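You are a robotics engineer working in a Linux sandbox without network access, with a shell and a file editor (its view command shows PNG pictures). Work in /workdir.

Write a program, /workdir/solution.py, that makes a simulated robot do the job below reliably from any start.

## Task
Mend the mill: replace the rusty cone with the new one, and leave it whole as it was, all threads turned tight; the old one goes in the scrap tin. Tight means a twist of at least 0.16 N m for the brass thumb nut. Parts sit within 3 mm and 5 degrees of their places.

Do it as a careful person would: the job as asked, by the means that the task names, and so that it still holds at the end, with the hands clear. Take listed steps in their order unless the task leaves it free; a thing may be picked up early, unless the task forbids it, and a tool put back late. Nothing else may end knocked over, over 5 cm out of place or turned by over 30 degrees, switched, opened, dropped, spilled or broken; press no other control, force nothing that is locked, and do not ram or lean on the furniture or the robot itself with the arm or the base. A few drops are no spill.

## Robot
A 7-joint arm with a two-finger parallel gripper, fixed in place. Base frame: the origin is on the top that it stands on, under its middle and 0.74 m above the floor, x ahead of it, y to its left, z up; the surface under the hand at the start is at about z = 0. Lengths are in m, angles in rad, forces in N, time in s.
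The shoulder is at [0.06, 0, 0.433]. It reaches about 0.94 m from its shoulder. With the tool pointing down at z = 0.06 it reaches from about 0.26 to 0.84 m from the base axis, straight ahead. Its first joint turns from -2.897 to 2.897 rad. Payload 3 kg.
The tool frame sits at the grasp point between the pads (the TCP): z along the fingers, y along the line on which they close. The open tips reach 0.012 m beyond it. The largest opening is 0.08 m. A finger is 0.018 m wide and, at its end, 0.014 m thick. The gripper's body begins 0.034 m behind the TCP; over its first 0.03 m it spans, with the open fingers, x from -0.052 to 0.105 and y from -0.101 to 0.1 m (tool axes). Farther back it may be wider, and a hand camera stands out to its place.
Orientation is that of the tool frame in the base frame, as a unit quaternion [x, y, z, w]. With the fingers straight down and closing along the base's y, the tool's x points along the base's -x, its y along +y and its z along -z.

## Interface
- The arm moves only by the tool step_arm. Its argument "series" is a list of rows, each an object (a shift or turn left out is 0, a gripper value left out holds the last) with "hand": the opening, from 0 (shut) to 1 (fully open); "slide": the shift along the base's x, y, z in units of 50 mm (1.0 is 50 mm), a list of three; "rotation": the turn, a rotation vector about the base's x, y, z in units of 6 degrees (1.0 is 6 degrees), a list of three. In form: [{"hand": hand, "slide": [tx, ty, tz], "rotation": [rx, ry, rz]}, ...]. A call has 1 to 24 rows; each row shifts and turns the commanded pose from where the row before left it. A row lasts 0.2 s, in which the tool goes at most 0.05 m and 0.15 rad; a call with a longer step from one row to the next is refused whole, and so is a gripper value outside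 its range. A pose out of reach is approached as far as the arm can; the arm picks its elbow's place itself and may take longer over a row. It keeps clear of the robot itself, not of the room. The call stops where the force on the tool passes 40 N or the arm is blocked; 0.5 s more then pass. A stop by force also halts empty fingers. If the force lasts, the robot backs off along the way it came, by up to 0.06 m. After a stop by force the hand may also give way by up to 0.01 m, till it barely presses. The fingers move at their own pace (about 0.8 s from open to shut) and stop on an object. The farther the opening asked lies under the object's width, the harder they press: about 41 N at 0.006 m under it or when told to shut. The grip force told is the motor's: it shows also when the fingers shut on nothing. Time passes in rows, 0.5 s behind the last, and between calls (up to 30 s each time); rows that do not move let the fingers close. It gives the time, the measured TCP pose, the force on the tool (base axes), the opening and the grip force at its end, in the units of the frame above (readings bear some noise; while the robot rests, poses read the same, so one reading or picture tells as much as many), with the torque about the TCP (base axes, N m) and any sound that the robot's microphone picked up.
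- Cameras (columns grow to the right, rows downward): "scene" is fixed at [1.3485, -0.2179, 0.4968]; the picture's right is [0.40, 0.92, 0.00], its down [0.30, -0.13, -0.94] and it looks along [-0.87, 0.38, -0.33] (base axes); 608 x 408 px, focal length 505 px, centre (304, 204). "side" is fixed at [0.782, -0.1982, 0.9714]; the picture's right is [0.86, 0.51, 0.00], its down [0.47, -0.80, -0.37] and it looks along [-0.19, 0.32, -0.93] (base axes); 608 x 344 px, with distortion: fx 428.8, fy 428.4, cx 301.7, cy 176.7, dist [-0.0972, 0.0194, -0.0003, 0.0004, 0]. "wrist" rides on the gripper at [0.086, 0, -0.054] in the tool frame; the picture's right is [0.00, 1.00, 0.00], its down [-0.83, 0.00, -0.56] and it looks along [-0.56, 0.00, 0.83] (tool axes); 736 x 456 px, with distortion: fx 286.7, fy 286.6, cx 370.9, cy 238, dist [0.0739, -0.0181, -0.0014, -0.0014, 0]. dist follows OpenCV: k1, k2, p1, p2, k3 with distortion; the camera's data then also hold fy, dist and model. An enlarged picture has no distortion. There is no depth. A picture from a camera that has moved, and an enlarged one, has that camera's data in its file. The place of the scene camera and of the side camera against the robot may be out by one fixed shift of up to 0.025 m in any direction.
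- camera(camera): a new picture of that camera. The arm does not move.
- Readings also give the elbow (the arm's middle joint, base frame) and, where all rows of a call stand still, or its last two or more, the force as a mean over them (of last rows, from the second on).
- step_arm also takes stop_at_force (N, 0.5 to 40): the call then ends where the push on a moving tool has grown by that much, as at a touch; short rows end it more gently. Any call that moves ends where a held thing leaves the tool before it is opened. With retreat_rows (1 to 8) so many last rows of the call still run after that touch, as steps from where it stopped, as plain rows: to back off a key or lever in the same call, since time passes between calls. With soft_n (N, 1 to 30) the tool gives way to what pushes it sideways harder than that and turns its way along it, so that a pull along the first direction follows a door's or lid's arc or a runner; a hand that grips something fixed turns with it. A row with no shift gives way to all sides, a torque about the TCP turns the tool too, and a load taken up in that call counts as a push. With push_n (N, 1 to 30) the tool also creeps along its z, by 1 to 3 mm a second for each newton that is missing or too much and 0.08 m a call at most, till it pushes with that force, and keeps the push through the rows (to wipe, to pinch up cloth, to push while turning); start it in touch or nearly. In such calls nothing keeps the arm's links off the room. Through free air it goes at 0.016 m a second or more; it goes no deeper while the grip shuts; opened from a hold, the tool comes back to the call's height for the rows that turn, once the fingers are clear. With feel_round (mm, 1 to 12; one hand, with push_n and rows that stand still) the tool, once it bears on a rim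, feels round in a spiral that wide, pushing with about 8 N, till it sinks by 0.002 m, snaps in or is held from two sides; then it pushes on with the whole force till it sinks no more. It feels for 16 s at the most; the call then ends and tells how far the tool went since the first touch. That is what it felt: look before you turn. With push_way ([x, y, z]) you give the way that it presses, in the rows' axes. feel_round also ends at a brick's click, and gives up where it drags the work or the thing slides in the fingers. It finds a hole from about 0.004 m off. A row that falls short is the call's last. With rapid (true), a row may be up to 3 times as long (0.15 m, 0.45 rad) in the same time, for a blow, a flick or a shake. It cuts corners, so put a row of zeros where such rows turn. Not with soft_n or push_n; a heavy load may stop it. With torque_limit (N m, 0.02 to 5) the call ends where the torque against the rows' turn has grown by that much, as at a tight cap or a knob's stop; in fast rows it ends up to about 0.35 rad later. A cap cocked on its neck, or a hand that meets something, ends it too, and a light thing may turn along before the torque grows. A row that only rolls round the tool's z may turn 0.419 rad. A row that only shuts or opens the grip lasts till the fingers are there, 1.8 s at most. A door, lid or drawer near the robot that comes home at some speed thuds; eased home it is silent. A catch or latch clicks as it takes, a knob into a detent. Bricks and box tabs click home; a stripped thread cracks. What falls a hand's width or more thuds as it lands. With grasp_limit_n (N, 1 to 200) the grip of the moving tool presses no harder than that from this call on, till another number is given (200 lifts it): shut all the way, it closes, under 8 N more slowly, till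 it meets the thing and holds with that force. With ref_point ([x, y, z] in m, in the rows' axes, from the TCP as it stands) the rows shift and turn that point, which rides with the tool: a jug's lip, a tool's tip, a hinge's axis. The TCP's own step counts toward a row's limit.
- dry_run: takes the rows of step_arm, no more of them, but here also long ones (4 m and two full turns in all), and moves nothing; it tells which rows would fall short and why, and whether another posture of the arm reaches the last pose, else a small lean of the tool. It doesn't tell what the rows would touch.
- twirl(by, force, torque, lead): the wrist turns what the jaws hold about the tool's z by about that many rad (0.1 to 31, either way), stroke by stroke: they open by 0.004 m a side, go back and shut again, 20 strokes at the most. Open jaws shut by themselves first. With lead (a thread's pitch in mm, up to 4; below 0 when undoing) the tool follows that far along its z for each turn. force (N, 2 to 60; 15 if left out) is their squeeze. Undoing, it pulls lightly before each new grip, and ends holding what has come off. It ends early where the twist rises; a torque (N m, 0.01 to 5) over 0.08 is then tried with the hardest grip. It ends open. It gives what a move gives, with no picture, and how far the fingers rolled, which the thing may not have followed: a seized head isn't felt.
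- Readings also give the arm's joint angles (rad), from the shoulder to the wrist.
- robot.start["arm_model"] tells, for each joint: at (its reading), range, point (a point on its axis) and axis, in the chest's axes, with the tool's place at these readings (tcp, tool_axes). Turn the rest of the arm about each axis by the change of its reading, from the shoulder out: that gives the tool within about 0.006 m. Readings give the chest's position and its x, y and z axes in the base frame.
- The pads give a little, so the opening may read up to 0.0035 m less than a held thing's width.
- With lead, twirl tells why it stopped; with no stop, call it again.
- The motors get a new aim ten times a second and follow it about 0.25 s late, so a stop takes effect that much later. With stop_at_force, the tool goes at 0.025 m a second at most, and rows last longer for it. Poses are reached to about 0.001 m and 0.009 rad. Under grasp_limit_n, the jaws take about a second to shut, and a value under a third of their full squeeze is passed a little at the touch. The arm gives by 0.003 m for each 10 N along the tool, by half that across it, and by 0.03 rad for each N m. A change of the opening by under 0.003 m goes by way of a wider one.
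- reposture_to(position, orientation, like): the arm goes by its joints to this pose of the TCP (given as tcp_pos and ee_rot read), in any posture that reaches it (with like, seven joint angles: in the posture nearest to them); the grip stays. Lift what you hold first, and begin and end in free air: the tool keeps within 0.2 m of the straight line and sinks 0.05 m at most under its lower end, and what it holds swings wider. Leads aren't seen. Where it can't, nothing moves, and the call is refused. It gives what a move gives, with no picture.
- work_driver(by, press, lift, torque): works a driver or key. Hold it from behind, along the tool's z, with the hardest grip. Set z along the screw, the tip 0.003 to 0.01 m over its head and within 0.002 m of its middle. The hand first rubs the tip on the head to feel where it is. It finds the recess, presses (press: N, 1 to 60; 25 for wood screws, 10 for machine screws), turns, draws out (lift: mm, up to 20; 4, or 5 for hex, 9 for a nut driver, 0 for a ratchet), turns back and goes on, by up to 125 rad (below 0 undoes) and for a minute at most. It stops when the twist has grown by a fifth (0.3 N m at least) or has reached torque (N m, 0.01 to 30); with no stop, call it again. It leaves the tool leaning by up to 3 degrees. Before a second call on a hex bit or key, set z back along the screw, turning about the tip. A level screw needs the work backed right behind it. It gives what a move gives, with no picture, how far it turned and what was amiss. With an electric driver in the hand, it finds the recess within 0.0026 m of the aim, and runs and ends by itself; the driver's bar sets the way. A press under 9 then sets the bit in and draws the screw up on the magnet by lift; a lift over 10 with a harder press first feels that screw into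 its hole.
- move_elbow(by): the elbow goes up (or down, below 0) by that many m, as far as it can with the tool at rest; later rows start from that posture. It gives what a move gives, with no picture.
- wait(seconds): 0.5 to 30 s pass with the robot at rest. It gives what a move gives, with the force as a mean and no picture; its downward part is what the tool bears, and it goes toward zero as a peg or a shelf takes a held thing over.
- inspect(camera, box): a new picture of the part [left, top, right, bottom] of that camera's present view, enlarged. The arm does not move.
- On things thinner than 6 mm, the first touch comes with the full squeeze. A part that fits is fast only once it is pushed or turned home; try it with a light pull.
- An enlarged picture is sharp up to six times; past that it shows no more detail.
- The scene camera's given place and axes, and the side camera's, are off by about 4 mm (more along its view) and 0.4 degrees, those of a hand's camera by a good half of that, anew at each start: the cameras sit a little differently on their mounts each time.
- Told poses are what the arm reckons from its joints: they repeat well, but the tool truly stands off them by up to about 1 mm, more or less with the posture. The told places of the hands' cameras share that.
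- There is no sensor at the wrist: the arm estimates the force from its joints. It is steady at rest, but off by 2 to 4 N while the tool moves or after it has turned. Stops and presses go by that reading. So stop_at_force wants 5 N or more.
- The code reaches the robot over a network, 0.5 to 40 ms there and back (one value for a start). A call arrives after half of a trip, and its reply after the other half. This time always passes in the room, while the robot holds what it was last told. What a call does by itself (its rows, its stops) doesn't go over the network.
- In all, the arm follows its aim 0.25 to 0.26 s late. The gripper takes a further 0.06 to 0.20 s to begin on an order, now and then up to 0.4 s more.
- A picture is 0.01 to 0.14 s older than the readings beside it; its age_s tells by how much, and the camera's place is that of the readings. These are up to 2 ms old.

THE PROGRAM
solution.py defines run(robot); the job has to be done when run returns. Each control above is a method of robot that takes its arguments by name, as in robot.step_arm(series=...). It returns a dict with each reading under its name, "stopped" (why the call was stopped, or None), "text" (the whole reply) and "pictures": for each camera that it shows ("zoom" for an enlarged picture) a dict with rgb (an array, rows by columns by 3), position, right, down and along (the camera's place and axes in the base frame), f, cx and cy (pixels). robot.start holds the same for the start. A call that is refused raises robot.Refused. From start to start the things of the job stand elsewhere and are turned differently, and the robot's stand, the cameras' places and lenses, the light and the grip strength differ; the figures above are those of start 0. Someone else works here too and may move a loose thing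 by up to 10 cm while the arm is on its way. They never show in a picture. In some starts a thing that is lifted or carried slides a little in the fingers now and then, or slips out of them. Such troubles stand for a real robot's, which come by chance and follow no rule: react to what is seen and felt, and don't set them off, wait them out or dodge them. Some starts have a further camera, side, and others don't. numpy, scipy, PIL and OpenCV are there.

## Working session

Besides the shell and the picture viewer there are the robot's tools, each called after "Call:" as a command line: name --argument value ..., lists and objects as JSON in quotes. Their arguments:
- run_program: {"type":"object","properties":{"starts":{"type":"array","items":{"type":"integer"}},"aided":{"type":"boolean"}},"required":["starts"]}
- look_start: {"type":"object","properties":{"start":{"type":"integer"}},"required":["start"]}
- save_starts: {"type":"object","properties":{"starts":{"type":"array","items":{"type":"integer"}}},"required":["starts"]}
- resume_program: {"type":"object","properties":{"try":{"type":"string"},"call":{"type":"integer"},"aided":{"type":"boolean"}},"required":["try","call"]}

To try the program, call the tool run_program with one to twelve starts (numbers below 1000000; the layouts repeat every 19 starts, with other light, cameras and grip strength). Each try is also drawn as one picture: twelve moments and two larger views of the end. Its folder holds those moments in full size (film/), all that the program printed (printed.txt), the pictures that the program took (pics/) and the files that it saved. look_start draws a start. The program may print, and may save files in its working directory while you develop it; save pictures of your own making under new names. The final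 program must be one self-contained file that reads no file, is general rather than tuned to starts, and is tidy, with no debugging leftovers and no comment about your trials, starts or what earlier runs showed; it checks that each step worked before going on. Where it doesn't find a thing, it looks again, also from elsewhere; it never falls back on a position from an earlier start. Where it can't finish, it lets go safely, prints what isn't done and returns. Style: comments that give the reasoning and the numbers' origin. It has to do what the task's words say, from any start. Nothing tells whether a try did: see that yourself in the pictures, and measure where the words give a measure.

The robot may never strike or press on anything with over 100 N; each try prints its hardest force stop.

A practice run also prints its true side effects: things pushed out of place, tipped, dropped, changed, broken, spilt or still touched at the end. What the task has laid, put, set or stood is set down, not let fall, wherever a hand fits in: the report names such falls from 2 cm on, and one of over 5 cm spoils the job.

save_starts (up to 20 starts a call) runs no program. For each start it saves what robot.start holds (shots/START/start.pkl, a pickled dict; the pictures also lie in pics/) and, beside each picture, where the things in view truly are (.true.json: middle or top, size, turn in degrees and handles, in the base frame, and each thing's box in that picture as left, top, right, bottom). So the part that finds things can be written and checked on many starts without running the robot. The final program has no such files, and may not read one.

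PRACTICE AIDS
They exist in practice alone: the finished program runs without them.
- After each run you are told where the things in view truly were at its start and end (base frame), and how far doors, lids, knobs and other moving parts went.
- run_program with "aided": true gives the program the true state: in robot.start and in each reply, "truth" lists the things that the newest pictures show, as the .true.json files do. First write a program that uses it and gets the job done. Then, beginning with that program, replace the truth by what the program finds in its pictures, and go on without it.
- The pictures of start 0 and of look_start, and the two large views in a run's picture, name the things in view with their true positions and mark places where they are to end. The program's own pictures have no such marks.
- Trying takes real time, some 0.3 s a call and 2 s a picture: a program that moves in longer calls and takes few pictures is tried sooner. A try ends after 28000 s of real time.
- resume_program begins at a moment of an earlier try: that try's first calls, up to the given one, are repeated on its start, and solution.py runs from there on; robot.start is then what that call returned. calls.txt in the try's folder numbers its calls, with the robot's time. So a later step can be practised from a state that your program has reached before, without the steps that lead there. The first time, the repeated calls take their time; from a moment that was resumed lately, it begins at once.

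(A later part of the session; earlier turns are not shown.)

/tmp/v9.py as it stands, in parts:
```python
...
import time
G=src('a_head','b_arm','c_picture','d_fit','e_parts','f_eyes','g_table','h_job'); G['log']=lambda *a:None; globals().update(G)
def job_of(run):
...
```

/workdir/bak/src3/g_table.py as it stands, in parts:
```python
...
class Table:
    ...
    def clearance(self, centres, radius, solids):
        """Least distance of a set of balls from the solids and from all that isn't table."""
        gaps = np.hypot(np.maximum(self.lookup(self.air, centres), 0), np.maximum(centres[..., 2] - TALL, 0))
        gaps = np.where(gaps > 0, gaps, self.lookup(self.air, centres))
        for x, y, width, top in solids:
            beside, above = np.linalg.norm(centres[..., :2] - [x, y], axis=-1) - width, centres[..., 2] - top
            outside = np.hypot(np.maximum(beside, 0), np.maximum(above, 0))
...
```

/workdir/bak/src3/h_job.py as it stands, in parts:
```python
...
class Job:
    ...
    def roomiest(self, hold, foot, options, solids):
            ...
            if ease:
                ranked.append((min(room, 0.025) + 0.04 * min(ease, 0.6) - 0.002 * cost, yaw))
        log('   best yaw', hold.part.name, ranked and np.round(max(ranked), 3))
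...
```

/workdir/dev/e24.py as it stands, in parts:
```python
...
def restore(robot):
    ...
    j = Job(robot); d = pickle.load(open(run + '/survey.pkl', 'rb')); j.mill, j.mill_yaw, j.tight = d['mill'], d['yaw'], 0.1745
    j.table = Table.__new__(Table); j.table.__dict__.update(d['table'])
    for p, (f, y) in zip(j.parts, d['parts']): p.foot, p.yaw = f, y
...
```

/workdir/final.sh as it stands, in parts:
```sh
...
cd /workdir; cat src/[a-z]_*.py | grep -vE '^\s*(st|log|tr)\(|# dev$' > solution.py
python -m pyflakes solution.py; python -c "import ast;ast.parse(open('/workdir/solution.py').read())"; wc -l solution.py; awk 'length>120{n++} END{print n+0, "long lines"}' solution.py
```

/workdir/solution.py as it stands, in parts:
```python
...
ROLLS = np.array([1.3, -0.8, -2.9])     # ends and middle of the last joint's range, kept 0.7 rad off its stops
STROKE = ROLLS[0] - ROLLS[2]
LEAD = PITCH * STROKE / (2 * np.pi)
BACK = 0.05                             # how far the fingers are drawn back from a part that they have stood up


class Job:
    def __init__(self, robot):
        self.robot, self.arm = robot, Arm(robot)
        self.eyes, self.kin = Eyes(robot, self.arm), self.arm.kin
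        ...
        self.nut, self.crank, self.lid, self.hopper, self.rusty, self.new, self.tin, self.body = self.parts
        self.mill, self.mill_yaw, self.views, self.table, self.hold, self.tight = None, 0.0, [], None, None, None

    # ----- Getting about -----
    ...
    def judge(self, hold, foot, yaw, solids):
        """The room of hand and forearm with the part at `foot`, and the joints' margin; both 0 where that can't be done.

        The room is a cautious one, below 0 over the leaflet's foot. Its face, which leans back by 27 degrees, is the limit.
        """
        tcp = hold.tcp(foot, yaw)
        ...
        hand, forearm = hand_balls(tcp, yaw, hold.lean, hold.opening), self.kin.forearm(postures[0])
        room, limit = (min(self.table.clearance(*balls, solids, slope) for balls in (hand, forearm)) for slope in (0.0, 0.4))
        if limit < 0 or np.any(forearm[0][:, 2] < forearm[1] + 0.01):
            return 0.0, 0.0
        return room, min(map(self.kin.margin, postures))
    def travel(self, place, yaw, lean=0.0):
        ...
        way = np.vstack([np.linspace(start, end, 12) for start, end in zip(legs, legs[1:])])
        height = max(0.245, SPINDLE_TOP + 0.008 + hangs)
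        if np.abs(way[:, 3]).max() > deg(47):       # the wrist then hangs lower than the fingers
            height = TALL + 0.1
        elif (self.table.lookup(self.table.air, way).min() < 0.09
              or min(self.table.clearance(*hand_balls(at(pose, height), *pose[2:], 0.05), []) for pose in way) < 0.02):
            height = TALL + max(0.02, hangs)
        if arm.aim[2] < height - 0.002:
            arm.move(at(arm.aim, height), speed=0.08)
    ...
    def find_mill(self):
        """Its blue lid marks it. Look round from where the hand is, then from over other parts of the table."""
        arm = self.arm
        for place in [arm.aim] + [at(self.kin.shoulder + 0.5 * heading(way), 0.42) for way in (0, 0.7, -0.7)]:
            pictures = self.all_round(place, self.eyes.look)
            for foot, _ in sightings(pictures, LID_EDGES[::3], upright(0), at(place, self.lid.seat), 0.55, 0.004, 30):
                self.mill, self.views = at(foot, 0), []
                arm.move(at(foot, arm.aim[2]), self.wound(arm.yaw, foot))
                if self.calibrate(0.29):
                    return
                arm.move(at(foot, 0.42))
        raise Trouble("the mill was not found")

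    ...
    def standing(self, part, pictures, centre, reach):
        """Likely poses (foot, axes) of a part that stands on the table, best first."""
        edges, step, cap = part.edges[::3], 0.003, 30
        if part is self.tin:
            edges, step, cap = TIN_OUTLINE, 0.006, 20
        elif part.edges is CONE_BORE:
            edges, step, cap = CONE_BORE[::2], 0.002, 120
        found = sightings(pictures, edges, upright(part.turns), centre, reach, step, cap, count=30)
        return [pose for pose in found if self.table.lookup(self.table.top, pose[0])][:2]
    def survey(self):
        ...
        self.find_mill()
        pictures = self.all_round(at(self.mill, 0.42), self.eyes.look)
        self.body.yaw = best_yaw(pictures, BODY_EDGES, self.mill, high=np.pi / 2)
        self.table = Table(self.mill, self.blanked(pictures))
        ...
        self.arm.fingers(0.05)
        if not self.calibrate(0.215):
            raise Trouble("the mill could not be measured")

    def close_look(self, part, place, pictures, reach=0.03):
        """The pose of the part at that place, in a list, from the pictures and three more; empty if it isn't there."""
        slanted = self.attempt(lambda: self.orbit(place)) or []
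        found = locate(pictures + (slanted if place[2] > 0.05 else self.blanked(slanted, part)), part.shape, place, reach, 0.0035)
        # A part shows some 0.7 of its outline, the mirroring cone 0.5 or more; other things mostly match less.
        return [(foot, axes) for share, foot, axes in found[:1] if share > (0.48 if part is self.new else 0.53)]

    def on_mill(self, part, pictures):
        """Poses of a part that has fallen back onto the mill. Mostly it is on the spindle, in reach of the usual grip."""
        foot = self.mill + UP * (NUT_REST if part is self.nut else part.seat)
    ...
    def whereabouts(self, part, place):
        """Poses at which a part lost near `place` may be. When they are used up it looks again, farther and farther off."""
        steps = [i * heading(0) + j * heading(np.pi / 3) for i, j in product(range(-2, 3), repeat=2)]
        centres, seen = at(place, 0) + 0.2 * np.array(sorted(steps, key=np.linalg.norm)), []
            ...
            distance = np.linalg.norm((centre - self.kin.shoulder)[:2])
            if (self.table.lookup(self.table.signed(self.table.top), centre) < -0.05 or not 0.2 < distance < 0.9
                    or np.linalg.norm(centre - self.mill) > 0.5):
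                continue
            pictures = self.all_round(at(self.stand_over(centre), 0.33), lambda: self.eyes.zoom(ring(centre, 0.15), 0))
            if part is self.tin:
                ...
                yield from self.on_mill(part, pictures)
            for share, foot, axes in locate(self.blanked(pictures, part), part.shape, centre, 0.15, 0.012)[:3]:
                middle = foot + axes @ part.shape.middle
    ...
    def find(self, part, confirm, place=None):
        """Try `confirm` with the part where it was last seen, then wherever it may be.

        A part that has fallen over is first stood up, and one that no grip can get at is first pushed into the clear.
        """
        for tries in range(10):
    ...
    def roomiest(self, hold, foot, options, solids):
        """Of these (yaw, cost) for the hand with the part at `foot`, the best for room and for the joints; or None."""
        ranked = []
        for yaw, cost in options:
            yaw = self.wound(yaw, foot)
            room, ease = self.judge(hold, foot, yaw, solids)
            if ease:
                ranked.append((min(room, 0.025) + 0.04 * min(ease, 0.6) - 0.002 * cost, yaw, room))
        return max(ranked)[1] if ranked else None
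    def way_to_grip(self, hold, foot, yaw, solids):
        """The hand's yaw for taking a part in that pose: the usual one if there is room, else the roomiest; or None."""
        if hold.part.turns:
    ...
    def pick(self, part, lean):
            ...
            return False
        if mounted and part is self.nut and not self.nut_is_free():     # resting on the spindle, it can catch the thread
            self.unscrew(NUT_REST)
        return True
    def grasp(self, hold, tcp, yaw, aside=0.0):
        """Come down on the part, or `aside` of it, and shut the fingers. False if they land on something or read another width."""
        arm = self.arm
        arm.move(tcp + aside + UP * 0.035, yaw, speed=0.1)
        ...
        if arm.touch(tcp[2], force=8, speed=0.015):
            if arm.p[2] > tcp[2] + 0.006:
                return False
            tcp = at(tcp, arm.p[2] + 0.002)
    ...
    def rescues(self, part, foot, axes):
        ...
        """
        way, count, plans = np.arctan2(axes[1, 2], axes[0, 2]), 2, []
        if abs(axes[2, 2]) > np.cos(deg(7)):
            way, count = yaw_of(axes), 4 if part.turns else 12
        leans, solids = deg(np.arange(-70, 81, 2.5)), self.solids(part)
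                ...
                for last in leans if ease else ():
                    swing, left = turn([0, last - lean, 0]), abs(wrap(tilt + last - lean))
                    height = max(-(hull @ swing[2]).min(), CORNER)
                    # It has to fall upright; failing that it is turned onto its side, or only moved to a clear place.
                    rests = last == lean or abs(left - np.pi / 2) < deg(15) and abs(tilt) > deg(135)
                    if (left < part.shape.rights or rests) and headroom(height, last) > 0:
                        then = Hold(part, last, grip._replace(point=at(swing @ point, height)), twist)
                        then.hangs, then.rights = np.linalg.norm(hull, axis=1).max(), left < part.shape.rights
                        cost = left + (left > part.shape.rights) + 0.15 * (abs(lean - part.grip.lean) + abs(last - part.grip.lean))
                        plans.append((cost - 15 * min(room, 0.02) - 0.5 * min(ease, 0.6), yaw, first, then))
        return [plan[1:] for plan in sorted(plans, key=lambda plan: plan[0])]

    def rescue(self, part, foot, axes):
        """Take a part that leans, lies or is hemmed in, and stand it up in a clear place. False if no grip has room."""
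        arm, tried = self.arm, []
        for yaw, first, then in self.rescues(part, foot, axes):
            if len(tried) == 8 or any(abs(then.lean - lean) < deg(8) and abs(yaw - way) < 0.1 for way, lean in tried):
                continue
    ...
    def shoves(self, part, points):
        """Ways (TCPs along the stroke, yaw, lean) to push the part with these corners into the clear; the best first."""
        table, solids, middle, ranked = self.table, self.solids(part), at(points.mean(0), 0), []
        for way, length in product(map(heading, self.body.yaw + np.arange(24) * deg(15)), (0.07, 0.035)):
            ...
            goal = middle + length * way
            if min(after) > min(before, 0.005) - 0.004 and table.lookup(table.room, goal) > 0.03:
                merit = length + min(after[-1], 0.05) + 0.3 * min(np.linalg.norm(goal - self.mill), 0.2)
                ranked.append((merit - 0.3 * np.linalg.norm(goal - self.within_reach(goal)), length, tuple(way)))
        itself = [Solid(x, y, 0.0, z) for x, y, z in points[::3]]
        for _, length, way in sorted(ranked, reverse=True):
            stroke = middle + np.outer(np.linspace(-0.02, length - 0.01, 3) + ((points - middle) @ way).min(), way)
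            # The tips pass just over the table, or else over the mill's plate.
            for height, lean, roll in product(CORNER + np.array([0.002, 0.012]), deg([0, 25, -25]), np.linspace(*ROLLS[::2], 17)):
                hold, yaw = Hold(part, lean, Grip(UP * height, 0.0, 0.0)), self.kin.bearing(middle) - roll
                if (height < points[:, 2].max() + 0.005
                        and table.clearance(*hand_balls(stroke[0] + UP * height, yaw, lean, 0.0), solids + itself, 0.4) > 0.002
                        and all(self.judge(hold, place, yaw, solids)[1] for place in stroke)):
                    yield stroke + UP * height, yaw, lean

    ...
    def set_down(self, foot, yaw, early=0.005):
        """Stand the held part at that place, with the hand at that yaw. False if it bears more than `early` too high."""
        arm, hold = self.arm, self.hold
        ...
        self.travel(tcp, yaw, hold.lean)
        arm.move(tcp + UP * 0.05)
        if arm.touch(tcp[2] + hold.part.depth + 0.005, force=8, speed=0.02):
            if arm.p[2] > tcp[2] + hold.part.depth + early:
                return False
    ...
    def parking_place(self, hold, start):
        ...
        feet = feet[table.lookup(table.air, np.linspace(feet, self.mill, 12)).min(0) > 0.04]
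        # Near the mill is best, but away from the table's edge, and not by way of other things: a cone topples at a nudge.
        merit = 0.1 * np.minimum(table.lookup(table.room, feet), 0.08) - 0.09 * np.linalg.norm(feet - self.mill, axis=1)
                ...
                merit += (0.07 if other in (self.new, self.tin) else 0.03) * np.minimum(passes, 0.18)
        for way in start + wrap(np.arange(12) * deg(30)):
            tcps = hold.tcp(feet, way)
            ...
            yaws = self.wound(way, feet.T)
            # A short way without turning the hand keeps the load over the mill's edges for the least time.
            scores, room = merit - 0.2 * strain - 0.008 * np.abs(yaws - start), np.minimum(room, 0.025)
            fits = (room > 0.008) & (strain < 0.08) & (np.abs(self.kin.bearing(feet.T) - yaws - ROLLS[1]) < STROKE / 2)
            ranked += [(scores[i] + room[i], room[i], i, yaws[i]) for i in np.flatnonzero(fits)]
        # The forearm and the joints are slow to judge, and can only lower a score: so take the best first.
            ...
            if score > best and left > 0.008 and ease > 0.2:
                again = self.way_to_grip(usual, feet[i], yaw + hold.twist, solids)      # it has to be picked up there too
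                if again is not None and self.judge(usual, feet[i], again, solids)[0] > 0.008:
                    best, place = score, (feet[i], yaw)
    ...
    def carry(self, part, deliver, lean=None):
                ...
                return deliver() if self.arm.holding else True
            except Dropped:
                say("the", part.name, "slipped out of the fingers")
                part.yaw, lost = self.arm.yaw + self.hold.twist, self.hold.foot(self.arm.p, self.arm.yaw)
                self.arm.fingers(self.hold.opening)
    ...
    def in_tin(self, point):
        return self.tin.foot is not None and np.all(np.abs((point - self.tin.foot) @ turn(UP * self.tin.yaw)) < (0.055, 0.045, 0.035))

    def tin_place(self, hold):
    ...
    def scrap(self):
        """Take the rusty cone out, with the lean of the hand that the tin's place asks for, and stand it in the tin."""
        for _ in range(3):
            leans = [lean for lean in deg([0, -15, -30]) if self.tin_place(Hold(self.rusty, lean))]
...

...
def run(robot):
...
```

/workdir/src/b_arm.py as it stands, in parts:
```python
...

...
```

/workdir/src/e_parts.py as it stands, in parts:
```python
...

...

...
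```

```bash
cd /workdir && python - <<'E'
import sys; sys.path.insert(0,'/tmp')
from ed import *
sub('c_picture',"The picture's corners lie at r2 = 2.3; farther out the lens model folds back.","The picture's corners lie near r2 = 2.3; far beyond them the lens model folds back.")
# ---------------- e_parts
sub('e_parts','''# The mill's parts. Sizes and heights (m) were measured on the mill; they are the make's, not a place's.''',
'''# The mill's parts. Their sizes and heights are measured on this make of mill, and hold wherever it stands.''')
sub('e_parts','''TIN_FLOOR, BOX_TOP = 0.004, 0.078
''','''BOX_TOP = 0.078         # the board that tops the mill's wooden box
TIN_FLOOR = 0.004
''')
sub('e_parts','''    """A rectangle's sides, without the corners."""''','''    """The middle `share` of each of a level rectangle's sides."""''')
sub('e_parts','''NUT_TOP = Edges''','''# The edges by which a standing part is recognised and placed exactly.
NUT_TOP = Edges''')
sub('e_parts','''def tipped(*angles):
''','''def tipped(*angles):
    """Rotation vectors, in degrees, that tip a part about its y."""
''')
sub('e_parts','''# A fallen part stands, leans on something, or lies on its side or its back: these are its likely tilts in degrees.
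''','''# The shapes by which a fallen part is found. It stands, leans on something, or lies on its side or its back.
# The odd tilts follow from the profiles: the hopper lies on its flange and its bowl at 66 degrees, a cone at 97.
''')
sub('e_parts','''                   [drum(ANY, (0, 0.0177), (0.003, 0.0177), (0.027, 0.0092)), drum(ANY, (0.027, 0.0092), (0.074, 0.0092)),
                    drum(ANY, (0.074, 0.0075), (0.09, 0.0075))],
''','''                   [drum(ANY, (0, 0.0177), (0.003, 0.0177), (0.027, 0.0092)),
                    drum(ANY, (0.027, 0.0092), (0.074, 0.0092)), drum(ANY, (0.074, 0.0075), (0.09, 0.0075))],
''')
sub('e_parts','''        return np.vstack([ring(at(self, 0) + turn(UP * self.yaw) @ corner, self.radius + 0.003, 12) for corner in set(corners)])
''','''        centres = [at(self, 0) + turn(UP * self.yaw) @ corner for corner in set(corners)]
        return np.vstack([ring(centre, self.radius + 0.003, 12) for centre in centres])
''')
sub('e_parts','''        self.depth = grip and self.height - grip.point[2] + TIPS    # it can slide this far in the fingers, then it is lost
        self.foot, self.yaw, self.twist = None, 0.0, 0.0
''','''        self.depth = grip and self.height - grip.point[2] + TIPS    # how far it can slide in the fingers
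        self.foot, self.yaw = None, 0.0                             # no foot: it is in the hand, or lost
        self.twist = 0.0                                            # its turn against the hand when last taken
''')
sub('e_parts','''        if self.shape is HOPPER_SHAPE and abs(tilt) > deg(135):     # by its flange
''','''        if self.shape is HOPPER_SHAPE and abs(tilt) > deg(135):     # upside down, it offers its flange
''')
sub('e_parts','''deg(55):      # it lies off the spindle, so the hand may lean either way
''','''deg(55):      # off the spindle, the hand may lean either way
''')
sub('e_parts','''        return [Solid(*(self.foot + turn(UP * self.yaw) @ at(solid, 0))[:2], solid.radius, self.foot[2] + solid.top, solid.half, self.yaw)
                for solid in solids or self.solids]

    def hulls(self):
''','''        tops = [(self.foot + turn(UP * self.yaw) @ at(solid, solid.top), solid) for solid in solids or self.solids]
        return [solid._replace(x=x, y=y, top=top, yaw=self.yaw) for (x, y, top), solid in tops]

    def hulls(self):
''')
sub('e_parts','''    body = [(0, 0, 0.002, 0.012, (0.075, 0.075)), (0, 0, 0.002, BOX_TOP + 0.002, (0.059, 0.059)), (0, 0, 0.005, SPINDLE_TOP)]
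    return (Part("nut", [(0, 0, 0.015, 0.016)], NUT_EDGES, NUT_SHAPE, Grip(UP * 0.014, 0.029, 0.045), seat=0.174),
            Part("crank", crank, CRANK_HUB + CRANK_ARM, CRANK_SHAPE, Grip(UP * 0.014, 0.029, 0.045), turns=1, seat=0.157),
''','''    body = [(0, 0, 0.002, 0.012, (0.075, 0.075)), (0, 0, 0.002, BOX_TOP + 0.002, (0.059, 0.059)),
            (0, 0, 0.005, SPINDLE_TOP)]
    knob = Grip(UP * 0.014, 0.029, 0.045)       # the nut and the crank's hub are alike in size
    return (Part("nut", [(0, 0, 0.015, 0.016)], NUT_EDGES, NUT_SHAPE, knob, seat=0.174),
            Part("crank", crank, CRANK_HUB + CRANK_ARM, CRANK_SHAPE, knob, turns=1, seat=0.157),
''')
sub('e_parts','''def make_parts():
''','''def make_parts():
    """The mill's five parts from the top down, then the new cone, the tin and the mill's body."""
''')
# ---------------- f_eyes
sub('f_eyes','''        self.lens = Picture(robot.camera(camera="wrist")["pictures"]["wrist"])
''','''        # One whole picture tells the lens and its told place on the hand, by which enlargements are aimed.
        self.lens = Picture(robot.camera(camera="wrist")["pictures"]["wrist"])
''')
sub('f_eyes','''            for layers in (((0.012, 0.0, 0.014), (-0.009, 0.0, 0.015)), ((-0.009, 0.002, 0.016), (-0.04, 0.006, 0.03))):
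                corners = [(x, side * (arm.gap / 2 + y), z) for z, *span in layers for y in span for x in (-0.01, 0.01)]
''','''            for layers in FINGER:
                corners = [(x, side * (arm.gap / 2 + y), z) for z, *span in layers for y in span for x in (-0.01, 0.01)]
''')
sub('f_eyes','''            # Pad and finger tip, then the finger's upper part, which stands 0.012 m farther out.
''','')
sub('f_eyes','''for it to count as seen
''','''for it to count as seen

# A finger's tip and its upper part, each between two layers (z in the tool frame, inner y, outer y from the pad).
FINGER = ((0.012, 0.0, 0.014), (-0.009, 0.0, 0.015)), ((-0.009, 0.002, 0.016), (-0.04, 0.006, 0.03))
''')
sub('f_eyes','''        """Find the camera's error and the mill's axis from views of the nut and the lid.
''','''        """Find the camera's error and the mill's axis from views of the nut and the lid; None if they don't fit.
''')
sub('f_eyes','''        # The mount is out by some 3 mm and 0.25 degrees; the mill's place is left free.
''','''        # The mount is out by some 3 mm and 0.25 degrees, an edge by 2.5 px if its neighbours err with it.
        # The mill's place is left free. Edges that are far off lose their weight round by round.
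''')
sub('f_eyes','''                across = contrast(picture.blurred(1.6), picture.pixel(foot + shown.points @ axes.T)[None], normal, shown.cue)
                score += np.sum(np.clip(across, -10, 40))
''','''                pixel = picture.pixel(foot + shown.points @ axes.T)[None]
                score += np.sum(np.clip(contrast(picture.blurred(1.6), pixel, normal, shown.cue), -10, 40))
''')
# ---------------- g_table
sub('g_table','''    fingers = [(0, side * (opening / 2 + y), z, 0.011) for side in (-1, 1) for y, z in ((0.005, 0.002), (0.016, -0.022))]
''','''    fingers = [(0, side * (opening / 2 + y), z, 0.011)
               for side in (-1, 1) for y, z in ((0.005, 0.002), (0.016, -0.022))]
''')
sub('g_table','''class Table:
    STEP, REACH = 0.005, 0.55
''','''class Table:
    """Maps of the table round the mill, in cells of STEP out to REACH.

    bare: wood with nothing on it.  top: the table with what stands on it.  floor: beyond the table's edge.
    room, inland: the distance from the end of the bare wood, and from the floor.
    air: the distance from anything that may stand in the hand's way.
    """
    STEP, REACH = 0.005, 0.55
''')
sub('g_table','''        self.top = self.grown(self.closed(self.bare, 0.11), 0.015)      # with the things on it: the tin is 0.17 m across
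        self.update([])
''','''        self.top = self.grown(self.closed(self.bare, 0.11), 0.015)      # closes over the tin, which is 0.17 m across
        self.inland = -self.signed(self.floor)
        self.update([])
''')
sub('g_table','''        # Close the specks of grain and glare, then drop the scraps that the leaflet's print leaves.
''','''        # The mill's plate reaches out to 0.11 m. Close the specks of grain and glare, then keep only the wood that
        # hangs together with it: the leaflet's print has scraps of the same colour.
''')
sub('g_table','''    def signed(self, mask):
''','''    def signed(self, mask):
        """The distance of each cell from the mask's border; below 0 outside."""
''')
sub('g_table','''        """Least distance of a set of balls from the solids and from all that isn't table, which leans back by `slope`."""
''','''        """Least distance of a set of balls from the solids and from all that isn't table.

        With a `slope`, the latter leans back so much per metre of height, from a foot that the map's blur widens.
        """
''')
sub('g_table','''            gaps += [gap - own.radius for gap in [self.lookup(self.room, centres)] + [solid.beside(centres) for solid in solids]]
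''','''            gaps.append(self.lookup(self.room, centres) - own.radius)
            gaps += [solid.beside(centres) - own.radius for solid in solids]
''')
sub('h_job','''-table.lookup(table.signed(table.floor), feet)''','''table.lookup(table.inland, feet)''')
sub('/tmp/v9.py',"j.table.__dict__.update(d['table'])","j.table.__dict__.update(d['table']); j.table.inland=-j.table.signed(j.table.floor)")
sub('/workdir/dev/e24.py',"j.table.__dict__.update(d['table'])","j.table.__dict__.update(d['table']); j.table.inland = -j.table.signed(j.table.floor)")
E
cat src/[a-g]_*.py | grep -vE '^\s*(st|log|tr)\(' | awk 'length>120{print NR": "$0}'
```

```text
(no output)
```

```bash
cd /workdir && python - <<'E'
import sys; sys.path.insert(0,'/tmp')
from ed import *
sub('f_eyes','''        # The mount is out by some 3 mm and 0.25 degrees, an edge by 2.5 px if its neighbours err with it.
        # The mill's place is left free. Edges that are far off lose their weight round by round.
''','''        # The mount is out by some 3 mm and 0.25 degrees, and the mill's place is left free.
        # An edge point is trusted to 2.5 px; those that are far off lose their weight round by round.
''')
H='h_job'
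sub(H,'''STROKE = ROLLS[0] - ROLLS[2]
LEAD = PITCH * STROKE / (2 * np.pi)
BACK = 0.05                             # how far the fingers are drawn back from a part that they have stood up


class Job:
    def __init__(self, robot):
''','''STROKE = ROLLS[0] - ROLLS[2]            # how far one grip turns the nut
LEAD = PITCH * STROKE / (2 * np.pi)     # and how far that moves it along the spindle
TWIST = 0.3                             # N m: the 0.16 asked for, with room for the error of the arm's estimate
LOOKOUT = 0.42                          # from this height the camera sees the table for 0.5 m round
BACK = 0.05                             # how far the fingers are drawn back from a part that they have stood up


class Job:
    def __init__(self, robot):
''')
sub(H,'''        self.mill, self.mill_yaw, self.views, self.table, self.hold, self.tight = None, 0.0, [], None, None, None
''','''        self.mill, self.mill_yaw = None, 0.0        # the foot of the spindle's axis, and the way the crank points
        self.views, self.table = [], None           # the pictures that fix that axis, and the map round it
        self.hold = None                            # how the part that was last taken sits in the hand
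        self.tight = None                           # the height of the tight nut's foot, as felt before undoing it
''')
sub(H,'''        """The room of hand and forearm with the part at `foot`, and the joints' margin; both 0 where that can't be done.

        The room is a cautious one, below 0 over the leaflet's foot. Its face, which leans back by 27 degrees, is the limit.
''','''        """The room of hand and forearm with the part at `foot`, and the joints' margin; both 0 if that can't be done.

        The room is a cautious one, below 0 over the leaflet's foot. The limit is its face, which leans back by 27
        degrees: a slope of 0.4 stays clear of that.
''')
sub(H,'''        room, limit = (min(self.table.clearance(*balls, solids, slope) for balls in (hand, forearm)) for slope in (0.0, 0.4))
''','''        room, limit = (min(self.table.clearance(*balls, solids, slope) for balls in (hand, forearm))
                       for slope in (0.0, 0.4))
''')
sub(H,'''        height = max(0.245, SPINDLE_TOP + 0.008 + hangs)
        if np.abs(way[:, 3]).max() > deg(47):       # the wrist then hangs lower than the fingers
            height = TALL + 0.1
        elif (self.table.lookup(self.table.air, way).min() < 0.09
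              or min(self.table.clearance(*hand_balls(at(pose, height), *pose[2:], 0.05), []) for pose in way) < 0.02):
            height = TALL + max(0.02, hangs)
''','''        # The crank's knob tops the whole mill at 0.2 m, and reaches 0.085 m from the hub that the hand holds.
        height = max(0.245, SPINDLE_TOP + 0.008 + hangs)
        if np.abs(way[:, 3]).max() > deg(47):       # the wrist then hangs lower than the fingers
            height = TALL + 0.1
        elif (self.table.lookup(self.table.air, way).min() < 0.09
              or min(self.table.clearance(*hand_balls(at(pose, height), *pose[2:], 0.05), []) for pose in way) < 0.02):
            height = TALL + max(0.02, hangs)
''')
sub(H,'''        """Its blue lid marks it. Look round from where the hand is, then from over other parts of the table."""
        arm = self.arm
        for place in [arm.aim] + [at(self.kin.shoulder + 0.5 * heading(way), 0.42) for way in (0, 0.7, -0.7)]:
            pictures = self.all_round(place, self.eyes.look)
            for foot, _ in sightings(pictures, LID_EDGES[::3], upright(0), at(place, self.lid.seat), 0.55, 0.004, 30):
''','''        """Its blue lid marks it. Look round from where the hand is, then from over other parts of the table."""
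        arm = self.arm
        for place in [arm.aim] + [at(self.kin.shoulder + 0.5 * heading(way), LOOKOUT) for way in (0, 0.7, -0.7)]:
            pictures, centre = self.all_round(place, self.eyes.look), at(place, self.lid.seat)
            for foot, _ in sightings(pictures, LID_EDGES[::3], upright(0), centre, reach=0.55, step=0.004, cap=30):
''')
sub(H,'''                if self.calibrate(0.29):
                    return
                arm.move(at(foot, 0.42))
''','''                if self.calibrate(TALL + 0.01):
                    return
                arm.move(at(foot, LOOKOUT))
''')
sub(H,'''        edges, step, cap = part.edges[::3], 0.003, 30
        if part is self.tin:
            edges, step, cap = TIN_OUTLINE, 0.006, 20
        elif part.edges is CONE_BORE:
            edges, step, cap = CONE_BORE[::2], 0.002, 120
        found''','''        """Likely poses (foot, axes) of the tin or of a standing cone on the table, best first."""
        # The tin is large and pale against the wood; a cone's bore is small, and black in bright steel.
        edges, step, cap = (TIN_OUTLINE, 0.006, 20) if part is self.tin else (CONE_BORE[::2], 0.002, 120)
        found''')
sub(H,'''        """Likely poses (foot, axes) of a part that stands on the table, best first."""
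''','')
sub(H,'''        pictures = self.all_round(at(self.mill, 0.42), self.eyes.look)
''','''        pictures = self.all_round(at(self.mill, LOOKOUT), self.eyes.look)
''')
sub(H,'''        if not self.calibrate(0.215):
''','''        if not self.calibrate(0.215):       # the tips just over the knob: near views fix the axis to under 1 mm
''')
sub(H,'''        """The pose of the part at that place, in a list, from the pictures and three more; empty if it isn't there."""
        slanted = self.attempt(lambda: self.orbit(place)) or []
        found = locate(pictures + (slanted if place[2] > 0.05 else self.blanked(slanted, part)), part.shape, place, reach, 0.0035)
''','''        """The pose of the part at that place, in a list, from the pictures and three more; empty if it isn't there."""
        slanted = self.attempt(lambda: self.orbit(place)) or []
        if place[2] < 0.05:     # it isn't on the mill
            self.blanked(slanted, part)
        found = locate(pictures + slanted, part.shape, place, reach, sink=0.0035)
''')
sub(H,'''        """Poses of a part that has fallen back onto the mill. Mostly it is on the spindle, in reach of the usual grip."""''',
'''        """Poses of a part that has fallen back onto the mill. On the spindle it is in reach of the usual grip."""''')
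sub(H,'''        """Poses at which a part lost near `place` may be. When they are used up it looks again, farther and farther off."""
''','''        """Poses at which a part lost near `place` may be. When they are used up, it looks again from farther off."""
        # Circles of 0.15 m round a lattice of 0.2 m leave no gaps. The arm reaches the table from 0.26 to 0.84 m.
''')
sub(H,'''            if (self.table.lookup(self.table.signed(self.table.top), centre) < -0.05 or not 0.2 < distance < 0.9
                    or np.linalg.norm(centre - self.mill) > 0.5):
                continue
''','''            on_table = self.table.lookup(self.table.signed(self.table.top), centre) > -0.05
            if not (on_table and 0.2 < distance < 0.9 and np.linalg.norm(centre - self.mill) < 0.5):
                continue
''')
sub(H,'''part.shape, centre, 0.15, 0.012)[:3]:''','''part.shape, centre, 0.15, sink=0.012)[:3]:''')
sub(H,'''        """Try `confirm` with the part where it was last seen, then wherever it may be.

        A part that has fallen over is first stood up, and one that no grip can get at is first pushed into the clear.
''','''        """Try `confirm` with the part where it was last seen, then wherever it may be, till that gives True.

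        A part that has fallen over is first stood up, and one that no grip can get at is first pushed into the clear.
        The rusty cone is left alone if it has fallen into the tin.
''')
sub(H,'''        """Of these (yaw, cost) for the hand with the part at `foot`, the best for room and for the joints; or None."""
        ranked = []
''','''        """Of these (yaw, cost) for the hand with the part at `foot`, the best for room and for the joints; or None.

        25 mm of room and 0.6 rad of margin are enough, and count alike; a unit of cost weighs as 2 mm.
        """
        ranked = []
''')
sub(H,"0.002 * cost, yaw, room))","0.002 * cost, yaw))")
sub(H,'''        """The hand's yaw for taking a part in that pose: the usual one if there is room, else the roomiest; or None."""''',
'''        """The hand's yaw for taking a part in that pose: the usual one if it has room, else the roomiest; or None."""''')
sub(H,'''        if mounted and part is self.nut and not self.nut_is_free():     # resting on the spindle, it can catch the thread
''','''        if mounted and part is self.nut and not self.nut_is_free():     # on the spindle it may have caught the thread
''')
sub(H,'''        """Come down on the part, or `aside` of it, and shut the fingers. False if they land on something or read another width."""
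''','''        """Come down round the part, or by way of `aside`, and shut the fingers.

        False if they land on something, or read more than the pads' give of 3 mm off the part's width.
        """
''')
sub(H,'''            if arm.p[2] > tcp[2] + 0.006:
''','''            if arm.p[2] > tcp[2] + 0.006:       # half of the grip's depth
''')
sub(H,'''        way, count, plans = np.arctan2(axes[1, 2], axes[0, 2]), 2, []
        if abs(axes[2, 2]) > np.cos(deg(7)):
''','''        way, count, plans = np.arctan2(axes[1, 2], axes[0, 2]), 2, []
        if abs(axes[2, 2]) > np.cos(deg(7)):        # upright or upside down: any level line will do
''')
sub(H,'''                    swing, left = turn([0, last - lean, 0]), abs(wrap(tilt + last - lean))
                    height = max(-(hull @ swing[2]).min(), CORNER)
                    # It has to fall upright; failing that it is turned onto its side, or only moved to a clear place.
                    rests = last == lean or abs(left - np.pi / 2) < deg(15) and abs(tilt) > deg(135)
                    if (left < part.shape.rights or rests) and headroom(height, last) > 0:
                        then = Hold(part, last, grip._replace(point=at(swing @ point, height)), twist)
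                        then.hangs, then.rights = np.linalg.norm(hull, axis=1).max(), left < part.shape.rights
                        cost = left + (left > part.shape.rights) + 0.15 * (abs(lean - part.grip.lean) + abs(last - part.grip.lean))
                        plans.append((cost - 15 * min(room, 0.02) - 0.5 * min(ease, 0.6), yaw, first, then))
''','''                    swing, left = turn([0, last - lean, 0]), abs(wrap(tilt + last - lean))
                    height, rights = max(-(hull @ swing[2]).min(), CORNER), left < part.shape.rights
                    # It has to fall upright; failing that it is turned onto its side, or only moved to a clear place.
                    rests = last == lean or abs(left - np.pi / 2) < deg(15) and abs(tilt) > deg(135)
                    if (rights or rests) and headroom(height, last) > 0:
                        then = Hold(part, last, grip._replace(point=at(swing @ point, height)), twist)
                        then.hangs, then.rights = np.linalg.norm(hull, axis=1).max(), rights
                        # The tilt that is left counts most; odd leans, little room and strained joints 0.3 each.
                        cost = left + (not rights) + 0.15 * (abs(lean - part.grip.lean) + abs(last - part.grip.lean))
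                        plans.append((cost - 15 * min(room, 0.02) - 0.5 * min(ease, 0.6), yaw, first, then))
''')
sub(H,'''        """Take a part that leans, lies or is hemmed in, and stand it up in a clear place. False if no grip has room."""
        arm, tried = self.arm, []
        for yaw, first, then in self.rescues(part, foot, axes):
''','''        """Take a part that leans, lies or is hemmed in, and stand it in a clear place. False if no grip has room."""
        arm, tried = self.arm, []
        for yaw, first, then in self.rescues(part, foot, axes):
            # Finding a place is slow, so only eight ways are tried, and none much like another.
''')
sub(H,'''        """Ways (TCPs along the stroke, yaw, lean) to push the part with these corners into the clear; the best first."""
''','''        """Ways (TCPs along the stroke, yaw, lean) to push the part with these corners into the clear; best first."""
''')
sub(H,'''            if min(after) > min(before, 0.005) - 0.004 and table.lookup(table.room, goal) > 0.03:
''','''            # It may slide along what it lies against, within the map's 4 mm, but has to end on open wood.
            if min(after) > min(before, 0.005) - 0.004 and table.lookup(table.room, goal) > 0.03:
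''')
sub(H,'''        for _, length, way in sorted(ranked, reverse=True):
            stroke = middle + np.outer(np.linspace(-0.02, length - 0.01, 3) + ((points - middle) @ way).min(), way)
            # The tips pass just over the table, or else over the mill's plate.
            for height, lean, roll in product(CORNER + np.array([0.002, 0.012]), deg([0, 25, -25]), np.linspace(*ROLLS[::2], 17)):
                hold, yaw = Hold(part, lean, Grip(UP * height, 0.0, 0.0)), self.kin.bearing(middle) - roll
                if (height < points[:, 2].max() + 0.005
                        and table.clearance(*hand_balls(stroke[0] + UP * height, yaw, lean, 0.0), solids + itself, 0.4) > 0.002
                        and all(self.judge(hold, place, yaw, solids)[1] for place in stroke)):
''','''        heights = [height for height in CORNER + np.array([0.002, 0.012]) if height < points[:, 2].max() + 0.005]
        for _, length, way in sorted(ranked, reverse=True):
            # The fingers are 0.01 m thick to their middle, and come down 0.01 m behind it.
            stroke = middle + np.outer(np.linspace(-0.02, length - 0.01, 3) + ((points - middle) @ way).min(), way)
            for height, lean, roll in product(heights, deg([0, 25, -25]), np.linspace(*ROLLS[::2], 17)):
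                hold, yaw = Hold(part, lean, Grip(UP * height, 0.0, 0.0)), self.kin.bearing(middle) - roll
                hand = hand_balls(stroke[0] + UP * height, yaw, lean, 0.0)
                if (table.clearance(*hand, solids + itself, 0.4) > 0.002
                        and all(self.judge(hold, place, yaw, solids)[1] for place in stroke)):
''')
sub(H,'''        heights = [height for''','''        # The tips pass just over the table, or else over the mill's plate.
        heights = [height for''')
sub(H,'''        """Stand the held part at that place, with the hand at that yaw. False if it bears more than `early` too high."""''',
'''        """Stand the held part there, with the hand at that yaw. False if it bears too high by more than `early`."""''')
sub(H,'''        arm.move(tcp + UP * 0.05)
        if arm.touch(tcp[2] + hold.part.depth''','''        arm.move(tcp + UP * 0.05)
        # Fast down to where it would bear if it had slid as far as it can, then slowly.
        if arm.touch(tcp[2] + hold.part.depth''')
between(H,'''        # Near the mill is best, but away''','''        for way in start + wrap(''','''        # Merits are in metres of room for the hand. Near the mill is best, but a part that slips must not fall off
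        # the table, nor on its way onto other things: a cone topples at a nudge.
        merit = 0.1 * np.minimum(table.lookup(table.room, feet), 0.08) - 0.09 * np.linalg.norm(feet - self.mill, axis=1)
        merit += 0.07 * np.minimum(table.lookup(table.inland, feet), 0.2)
        for other in self.others(part):
            if not self.in_mill(other):
                passes = np.linalg.norm(np.linspace(feet, self.mill, 12) - at(other.foot, 0), axis=-1).min(0)
                merit += (0.07 if other in (self.new, self.tin) else 0.03) * np.minimum(passes, 0.18)
''')
sub(H,'''            # A short way without turning the hand keeps the load over the mill's edges for the least time.
''','''            # The less the hand turns, the less the load is swung about.
''')
sub(H,'''            fits = (room > 0.008) & (strain < 0.08) & (np.abs(self.kin.bearing(feet.T) - yaws - ROLLS[1]) < STROKE / 2)
''','''            fits = (room > 0.008) & (strain < 0.08) & (np.abs(self.kin.bearing(feet.T) - yaws - ROLLS[1]) < STROKE / 2)
''')
sub(H,'''                again = self.way_to_grip(usual, feet[i], yaw + hold.twist, solids)      # it has to be picked up there too
''','''                again = self.way_to_grip(usual, feet[i], yaw + hold.twist, solids)      # it is picked up there again
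''')
sub(H,'''            except Dropped:
                say("the", part.name, "slipped out of the fingers")
''','''            except Dropped as slip:
                say(slip)
''')
sub(H,'''        return self.tin.foot is not None and np.all(np.abs((point - self.tin.foot) @ turn(UP * self.tin.yaw)) < (0.055, 0.045, 0.035))
''','''        """True if the point is inside the tin, 8 mm or more from its walls."""
        tin = self.tin
        return tin.foot is not None and np.all(np.abs((point - tin.foot) @ turn(UP * tin.yaw)) < (0.055, 0.045, 0.035))
''')
sub(H,'''        """Take the rusty cone out, with the lean of the hand that the tin's place asks for, and stand it in the tin."""
        for _ in range(3):
''','''        """Take the rusty cone out and stand it in the tin. Leaning the hand, fingers outward, reaches a far tin."""
        for _ in range(3):
''')
sub(H,'''        """Lower the held part down the spindle, turned as it was, till its foot bears at that height."""
        arm, hold, part = self.arm, self.hold, self.hold.part
''','''        """Lower the held part down the spindle till its foot bears at that height, and let go. False if it sticks."""
        arm, hold, part = self.arm, self.hold, self.hold.part
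        # It goes back turned as it was; a round part may be turned otherwise if the hand then has much more room.
''')
sub(H,'''            if arm.p[2] < height + 0.005 or not arm.touch(height + 0.004, force=7, speed=0.008):
''','''            if arm.p[2] < height + 0.005 or not arm.touch(height + 0.004, force=7, speed=0.008):
''')
sub(H,'''        for askew in (0.0, 0.5, -0.5):      # pads that meet the corners don't turn it
            arm.roll(yaw + askew - arm.yaw)
            flats = abs(arm.fingers(0, 20) - 0.013) < 0.0012
''','''        for askew in (0.0, 0.5, -0.5):      # pads that meet the corners don't turn it
            arm.roll(yaw + askew - arm.yaw)
            flats = abs(arm.fingers(0, 20) - 0.013) < 0.0012        # the square reads 13 mm over its flats
''')
sub(H,'''        if part is self.crank:
            self.arm.move(at(self.mill, 0.215), speed=0.05)
            picture = self.eyes.zoom(np.vstack(part.hulls()), 0.01, finest=1700)
            part.yaw = best_yaw([picture], CRANK_ARM, self.mill + UP * part.seat, self.mill_yaw - deg(30), self.mill_yaw + deg(30))
''','''        # 5 degrees and 3 mm are allowed; the limits below leave room for the error of the measurement.
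        if part is self.crank:
            self.arm.move(at(self.mill, 0.215), speed=0.05)
            picture = self.eyes.zoom(np.vstack(part.hulls()), 0.01, finest=1700)
            part.yaw = best_yaw([picture], CRANK_ARM, self.mill + UP * part.seat, *self.mill_yaw + deg([-30, 30]))
''')
sub(H,'''        for _ in range(14):
            if self.carry(stack[level], self.mount):''','''        for _ in range(14):     # the four parts, and five setbacks
            if self.carry(stack[level], self.mount):''')
sub(H,'''        arm.fingers(0.038)
        arm.roll(self.kin.bearing(self.mill) - roll - arm.yaw)
''','''        arm.fingers(0.038)      # 4 mm clear of it on each side
        arm.roll(self.kin.bearing(self.mill) - roll - arm.yaw)
''')
sub(H,'''        for stroke in range(14):
            self.grip_nut(foot, ROLLS[0], 30 if stroke else 200)
''','''        for stroke in range(14):        # its six turns are nine strokes; only the first needs the hardest grip
            self.grip_nut(foot, ROLLS[0], 30 if stroke else HARDEST)
''')
sub(H,'''        """Set the nut on the spindle and run it down with a light grip, which slips at some 0.2 N m."""''',
'''        """Set the nut on the spindle and run it down with a grip of 15 N, which slips at some 0.2 N m."""''')
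sub(H,'''            if foot < self.tight + 0.0006:
''','''            if foot < self.tight + PITCH / 2:
''')
sub(H,'''        """Turn slowly with a hard grip till the twist has twice in a row risen to 0.3 N m at once."""
''','''        """Turn slowly with a hard grip till the twist has risen to TWIST at once, twice in a row.

        The twist is only estimated, and a drift of that estimate can end one stroke but hardly two so early.
        """
''')
sub(H,'''            self.grip_nut(self.tight, ROLLS[2], 200)
''','''            self.grip_nut(self.tight, ROLLS[2], HARDEST)
''')
sub(H,"torque_limit=0.3)","torque_limit=TWIST)")
sub(H,'''- self.tight) < 0.0006:
''','''- self.tight) < PITCH / 2:
''')
sub(H,'''    def take_apart(self):
''','''    def take_apart(self):
        """Feel how high the tight nut sits, undo it, and stand it and the three parts under it on the table."""
''')
sub(H,'''    except (Trouble, robot.Refused) as trouble:
''','''    except Exception as trouble:        # whatever it is, the hand must not be left holding a part in the air
''')
E
./final.sh; awk 'length>120{print NR": "$0}' solution.py
cat > /tmp/lint.py <<'E'
import ast,collections,builtins,symtable
s=open('/workdir/solution.py').read(); T=ast.parse(s)
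loads=collections.Counter(n.id for n in ast.walk(T) if isinstance(n,ast.Name) and isinstance(n.ctx,ast.Load)); attrs=collections.Counter(n.attr for n in ast.walk(T) if isinstance(n,ast.Attribute) and isinstance(n.ctx,ast.Load))
top=set()
for n in T.body:
    if isinstance(n,(ast.FunctionDef,ast.ClassDef)): top.add(n.name)
    elif isinstance(n,ast.Assign): top|={x.id for t in n.targets for x in ast.walk(t) if isinstance(x,ast.Name)}
    elif isinstance(n,(ast.Import,ast.ImportFrom)): top|={(a.asname or a.name) for a in n.names}
print('unused top',[n for n in top if not loads[n]])
print('unused methods',[f.name for c in T.body if isinstance(c,ast.ClassDef) for f in c.body if isinstance(f,ast.FunctionDef) and not f.name.startswith('__') and not attrs[f.name]])
print('unread attrs',{n.attr for n in ast.walk(T) if isinstance(n,ast.Attribute) and isinstance(n.ctx,ast.Store) and not attrs[n.attr]})
for f in ast.walk(T):
    if isinstance(f,ast.FunctionDef):
        L={n.id for n in ast.walk(f) if isinstance(n,ast.Name) and isinstance(n.ctx,ast.Load)}
        u=({n.id for n in ast.walk(f) if isinstance(n,ast.Name) and isinstance(n.ctx,ast.Store)}|{a.arg for a in f.args.args})-L-{'_','self'}
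        if u: print('unused local',f.name,u)
def walk(t):
    for x in t.get_symbols():
        if x.is_global() and x.is_referenced() and x.get_name() not in top and not hasattr(builtins,x.get_name()): print('UNDEFINED',t.get_name(),x.get_name())
    for c in t.get_children(): walk(c)
walk(symtable.symtable(s,'s','exec'))
E
sed -i 's/python -m pyflakes solution.py;/python \/tmp\/lint.py;/' final.sh; python /tmp/lint.py; python /tmp/v9.py > /tmp/plan_after.txt; diff <(sed 's/ [0-9]*s$//' /tmp/plan_before.txt) <(sed 's/ [0-9]*s$//' /tmp/plan_after.txt) && echo same plans; grep -c "NO" /tmp/plan_after.txt
```

```text
1794 solution.py
0 long lines
unused top ['run']
unused methods []
unread attrs {'force'}
unused local posed {'eye'}
UNDEFINED top angle
UNDEFINED top x
UNDEFINED top y
UNDEFINED top z
same plans
1
python3.13: No module named pyflakes
```

```bash
cd /workdir && grep NO /tmp/plan_after.txt; python - <<'E'
import sys; sys.path.insert(0,'/tmp')
from ed import *
sub('b_arm','''        self.force = np.array(reply.get("mean force", reply["ft_force"]))
''','')
sub('h_job','''        # The crank's knob tops the whole mill at 0.2 m, and reaches 0.085 m from the hub that the hand holds.
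''','''        # The finger tips clear the crank's knob (0.197 m) by 0.035 m, and a load clears the spindle by 8 mm.
''')
E
grep -n "\.force" dev/*.py | head -3; ./final.sh
```

```text
11 | nut  13 d195 t -30 r 29 e0.5 | cra  13 d333 t  30 r 26 e0.5 | lid  52 d246 t  -0 r 23 e0.8 | hop  33 d150 t  -0 r 14 e0.6 | tin [0] 32  9 23 NONE 29 5s
unused top ['run']
unused methods []
unread attrs set()
unused local posed {'eye'}
UNDEFINED top angle
UNDEFINED top x
UNDEFINED top y
UNDEFINED top z
1793 solution.py
0 long lines
```

```bash
cd /workdir && python - <<'E'
import sys; sys.path.insert(0,'/tmp')
from ed import *
sub('h_job','''        feet = grid(self.mill, 0.34, 0.015).reshape(-1, 3)
''','''        if self.in_mill(self.rusty):        # it will stand in the tin by the time the part is picked up again
            solids.append(Solid(*self.tin.foot[:2], 0.015, TIN_FLOOR + self.rusty.height))
        feet = grid(self.mill, 0.34, 0.015).reshape(-1, 3)
''')
E
python /tmp/v9.py; ./mk.sh
```

```text
 0 | nut  83 d151 t -60 r 26 e0.6 | cra  83 d175 t  30 r 27 e0.3 | lid  83 d196 t   0 r 29 e0.8 | hop  82 d176 t   0 r 25 e0.6 | tin [0] 45 25 29 27 26 5s
 1 | nut  73 d150 t -60 r 25 e0.5 | cra  73 d196 t   0 r 24 e0.8 | lid  73 d282 t   0 r 41 e0.6 | hop  99 d176 t   0 r 25 e0.5 | tin [-14] 51 25 42 24 25 5s
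 2 | nut  99 d159 t  -0 r 20 e0.4 | cra  99 d196 t  -0 r 32 e0.4 | lid  99 d162 t  30 r  8 e0.8 | hop  76 d176 t   0 r 24 e0.5 | tin [0] 44 24 19 32 20 6s
 3 | nut  49 d188 t -30 r 28 e0.4 | cra  49 d202 t   0 r 25 e0.7 | lid  49 d212 t   0 r 35 e0.8 | hop  67 d181 t   0 r 26 e0.5 | tin [0] 30 26 41 25 28 6s
 4 | nut  49 d150 t -60 r 27 e0.6 | cra  49 d176 t -30 r 24 e0.8 | lid  49 d162 t   0 r 24 e0.3 | hop  68 d176 t  -0 r 26 e0.6 | tin [0] 24 26 24 24 27 5s
 5 | nut  39 d176 t -60 r 24 e0.4 | cra  36 d227 t   0 r 25 e0.8 | lid  36 d349 t   0 r 20 e0.5 | hop  54 d168 t  -0 r 39 e0.6 | tin [0] 27 39 20 25 24 6s
 6 | nut  99 d170 t   0 r 15 e0.7 | cra  89 d208 t   0 r 30 e0.8 | lid  80 d210 t   0 r 30 e0.8 | hop  99 d153 t   0 r 30 e0.7 | tin [0] 68 30 30 30 15 5s
 7 | nut  93 d176 t -30 r 24 e0.6 | cra  81 d218 t  -0 r 33 e0.8 | lid  72 d181 t   0 r 17 e0.3 | hop  97 d150 t   0 r 29 e0.5 | tin [0] 12 28 28 33 24 5s
 8 | nut  20 d181 t -30 r 30 e0.4 | cra  24 d200 t  -0 r 24 e0.8 | lid  24 d200 t   0 r 31 e0.7 | hop  61 d176 t   0 r 23 e0.4 | tin [0] -61 23 31 24 30 5s
 9 | nut  46 d151 t -60 r 27 e0.6 | cra  46 d196 t   0 r 24 e0.8 | lid  46 d162 t   0 r 23 e0.3 | hop  63 d176 t  -0 r 24 e0.6 | tin [0] 31 24 23 24 27 5s
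10 | nut  65 d274 t -30 r 24 e0.8 | cra  70 d195 t  30 r 17 e0.7 | lid  70 d159 t  60 r 21 e0.3 | hop  77 d181 t  30 r 16 e0.4 | tin [0] -20 16 21 17 24 5s
11 | nut  13 d195 t -30 r 29 e0.5 | cra  13 d250 t  -0 r 27 e0.8 | lid  52 d346 t   0 r 21 e0.5 | hop  33 d135 t   0 r 15 e0.7 | tin [0] 32 15 21 27 29 5s
12 | nut  68 d168 t -30 r 30 e0.6 | cra  54 d204 t   0 r 24 e0.8 | lid  43 d225 t  -0 r 62 e0.3 | hop  87 d181 t -30 r 30 e0.5 | tin [0] -50 30 62 24 30 5s
13 | nut  17 d309 t -30 r 30 e0.7 | cra  14 d225 t  30 r 26 e0.7 | lid  31 d399 t   0 r 35 e0.4 | hop  47 d190 t   0 r 28 e0.5 | tin [0] 48 49 35 27 30 4s
14 | nut  99 d148 t -60 r 26 e0.5 | cra  99 d215 t   0 r 31 e0.7 | lid  99 d200 t   0 r 33 e0.9 | hop  95 d181 t   0 r 27 e0.5 | tin [0] 38 27 33 31 26 5s
15 | nut  37 d181 t -30 r 27 e0.4 | cra  36 d202 t   0 r 28 e0.6 | lid  36 d287 t   0 r 26 e0.6 | hop  61 d181 t   0 r 27 e0.6 | tin [0] 39 27 26 28 27 7s
16 | nut  71 d170 t -30 r 27 e0.6 | cra  65 d210 t   0 r 28 e0.8 | lid  65 d200 t   0 r 31 e0.3 | hop  99 d181 t  -0 r 27 e0.6 | tin [0] -45 27 31 28 27 5s
17 | nut  42 d150 t -60 r 26 e0.6 | cra  45 d204 t   0 r 28 e0.8 | lid  45 d150 t   0 r 27 e0.3 | hop  74 d204 t   0 r 39 e0.7 | tin [-29] 44 39 27 30 26 5s
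18 | nut  13 d150 t -60 r 26 e0.6 | cra  13 d197 t  -0 r 26 e0.8 | lid  36 d181 t   0 r 30 e0.3 | hop  52 d181 t   0 r 27 e0.5 | tin [0] -48 27 30 26 26 4s
```

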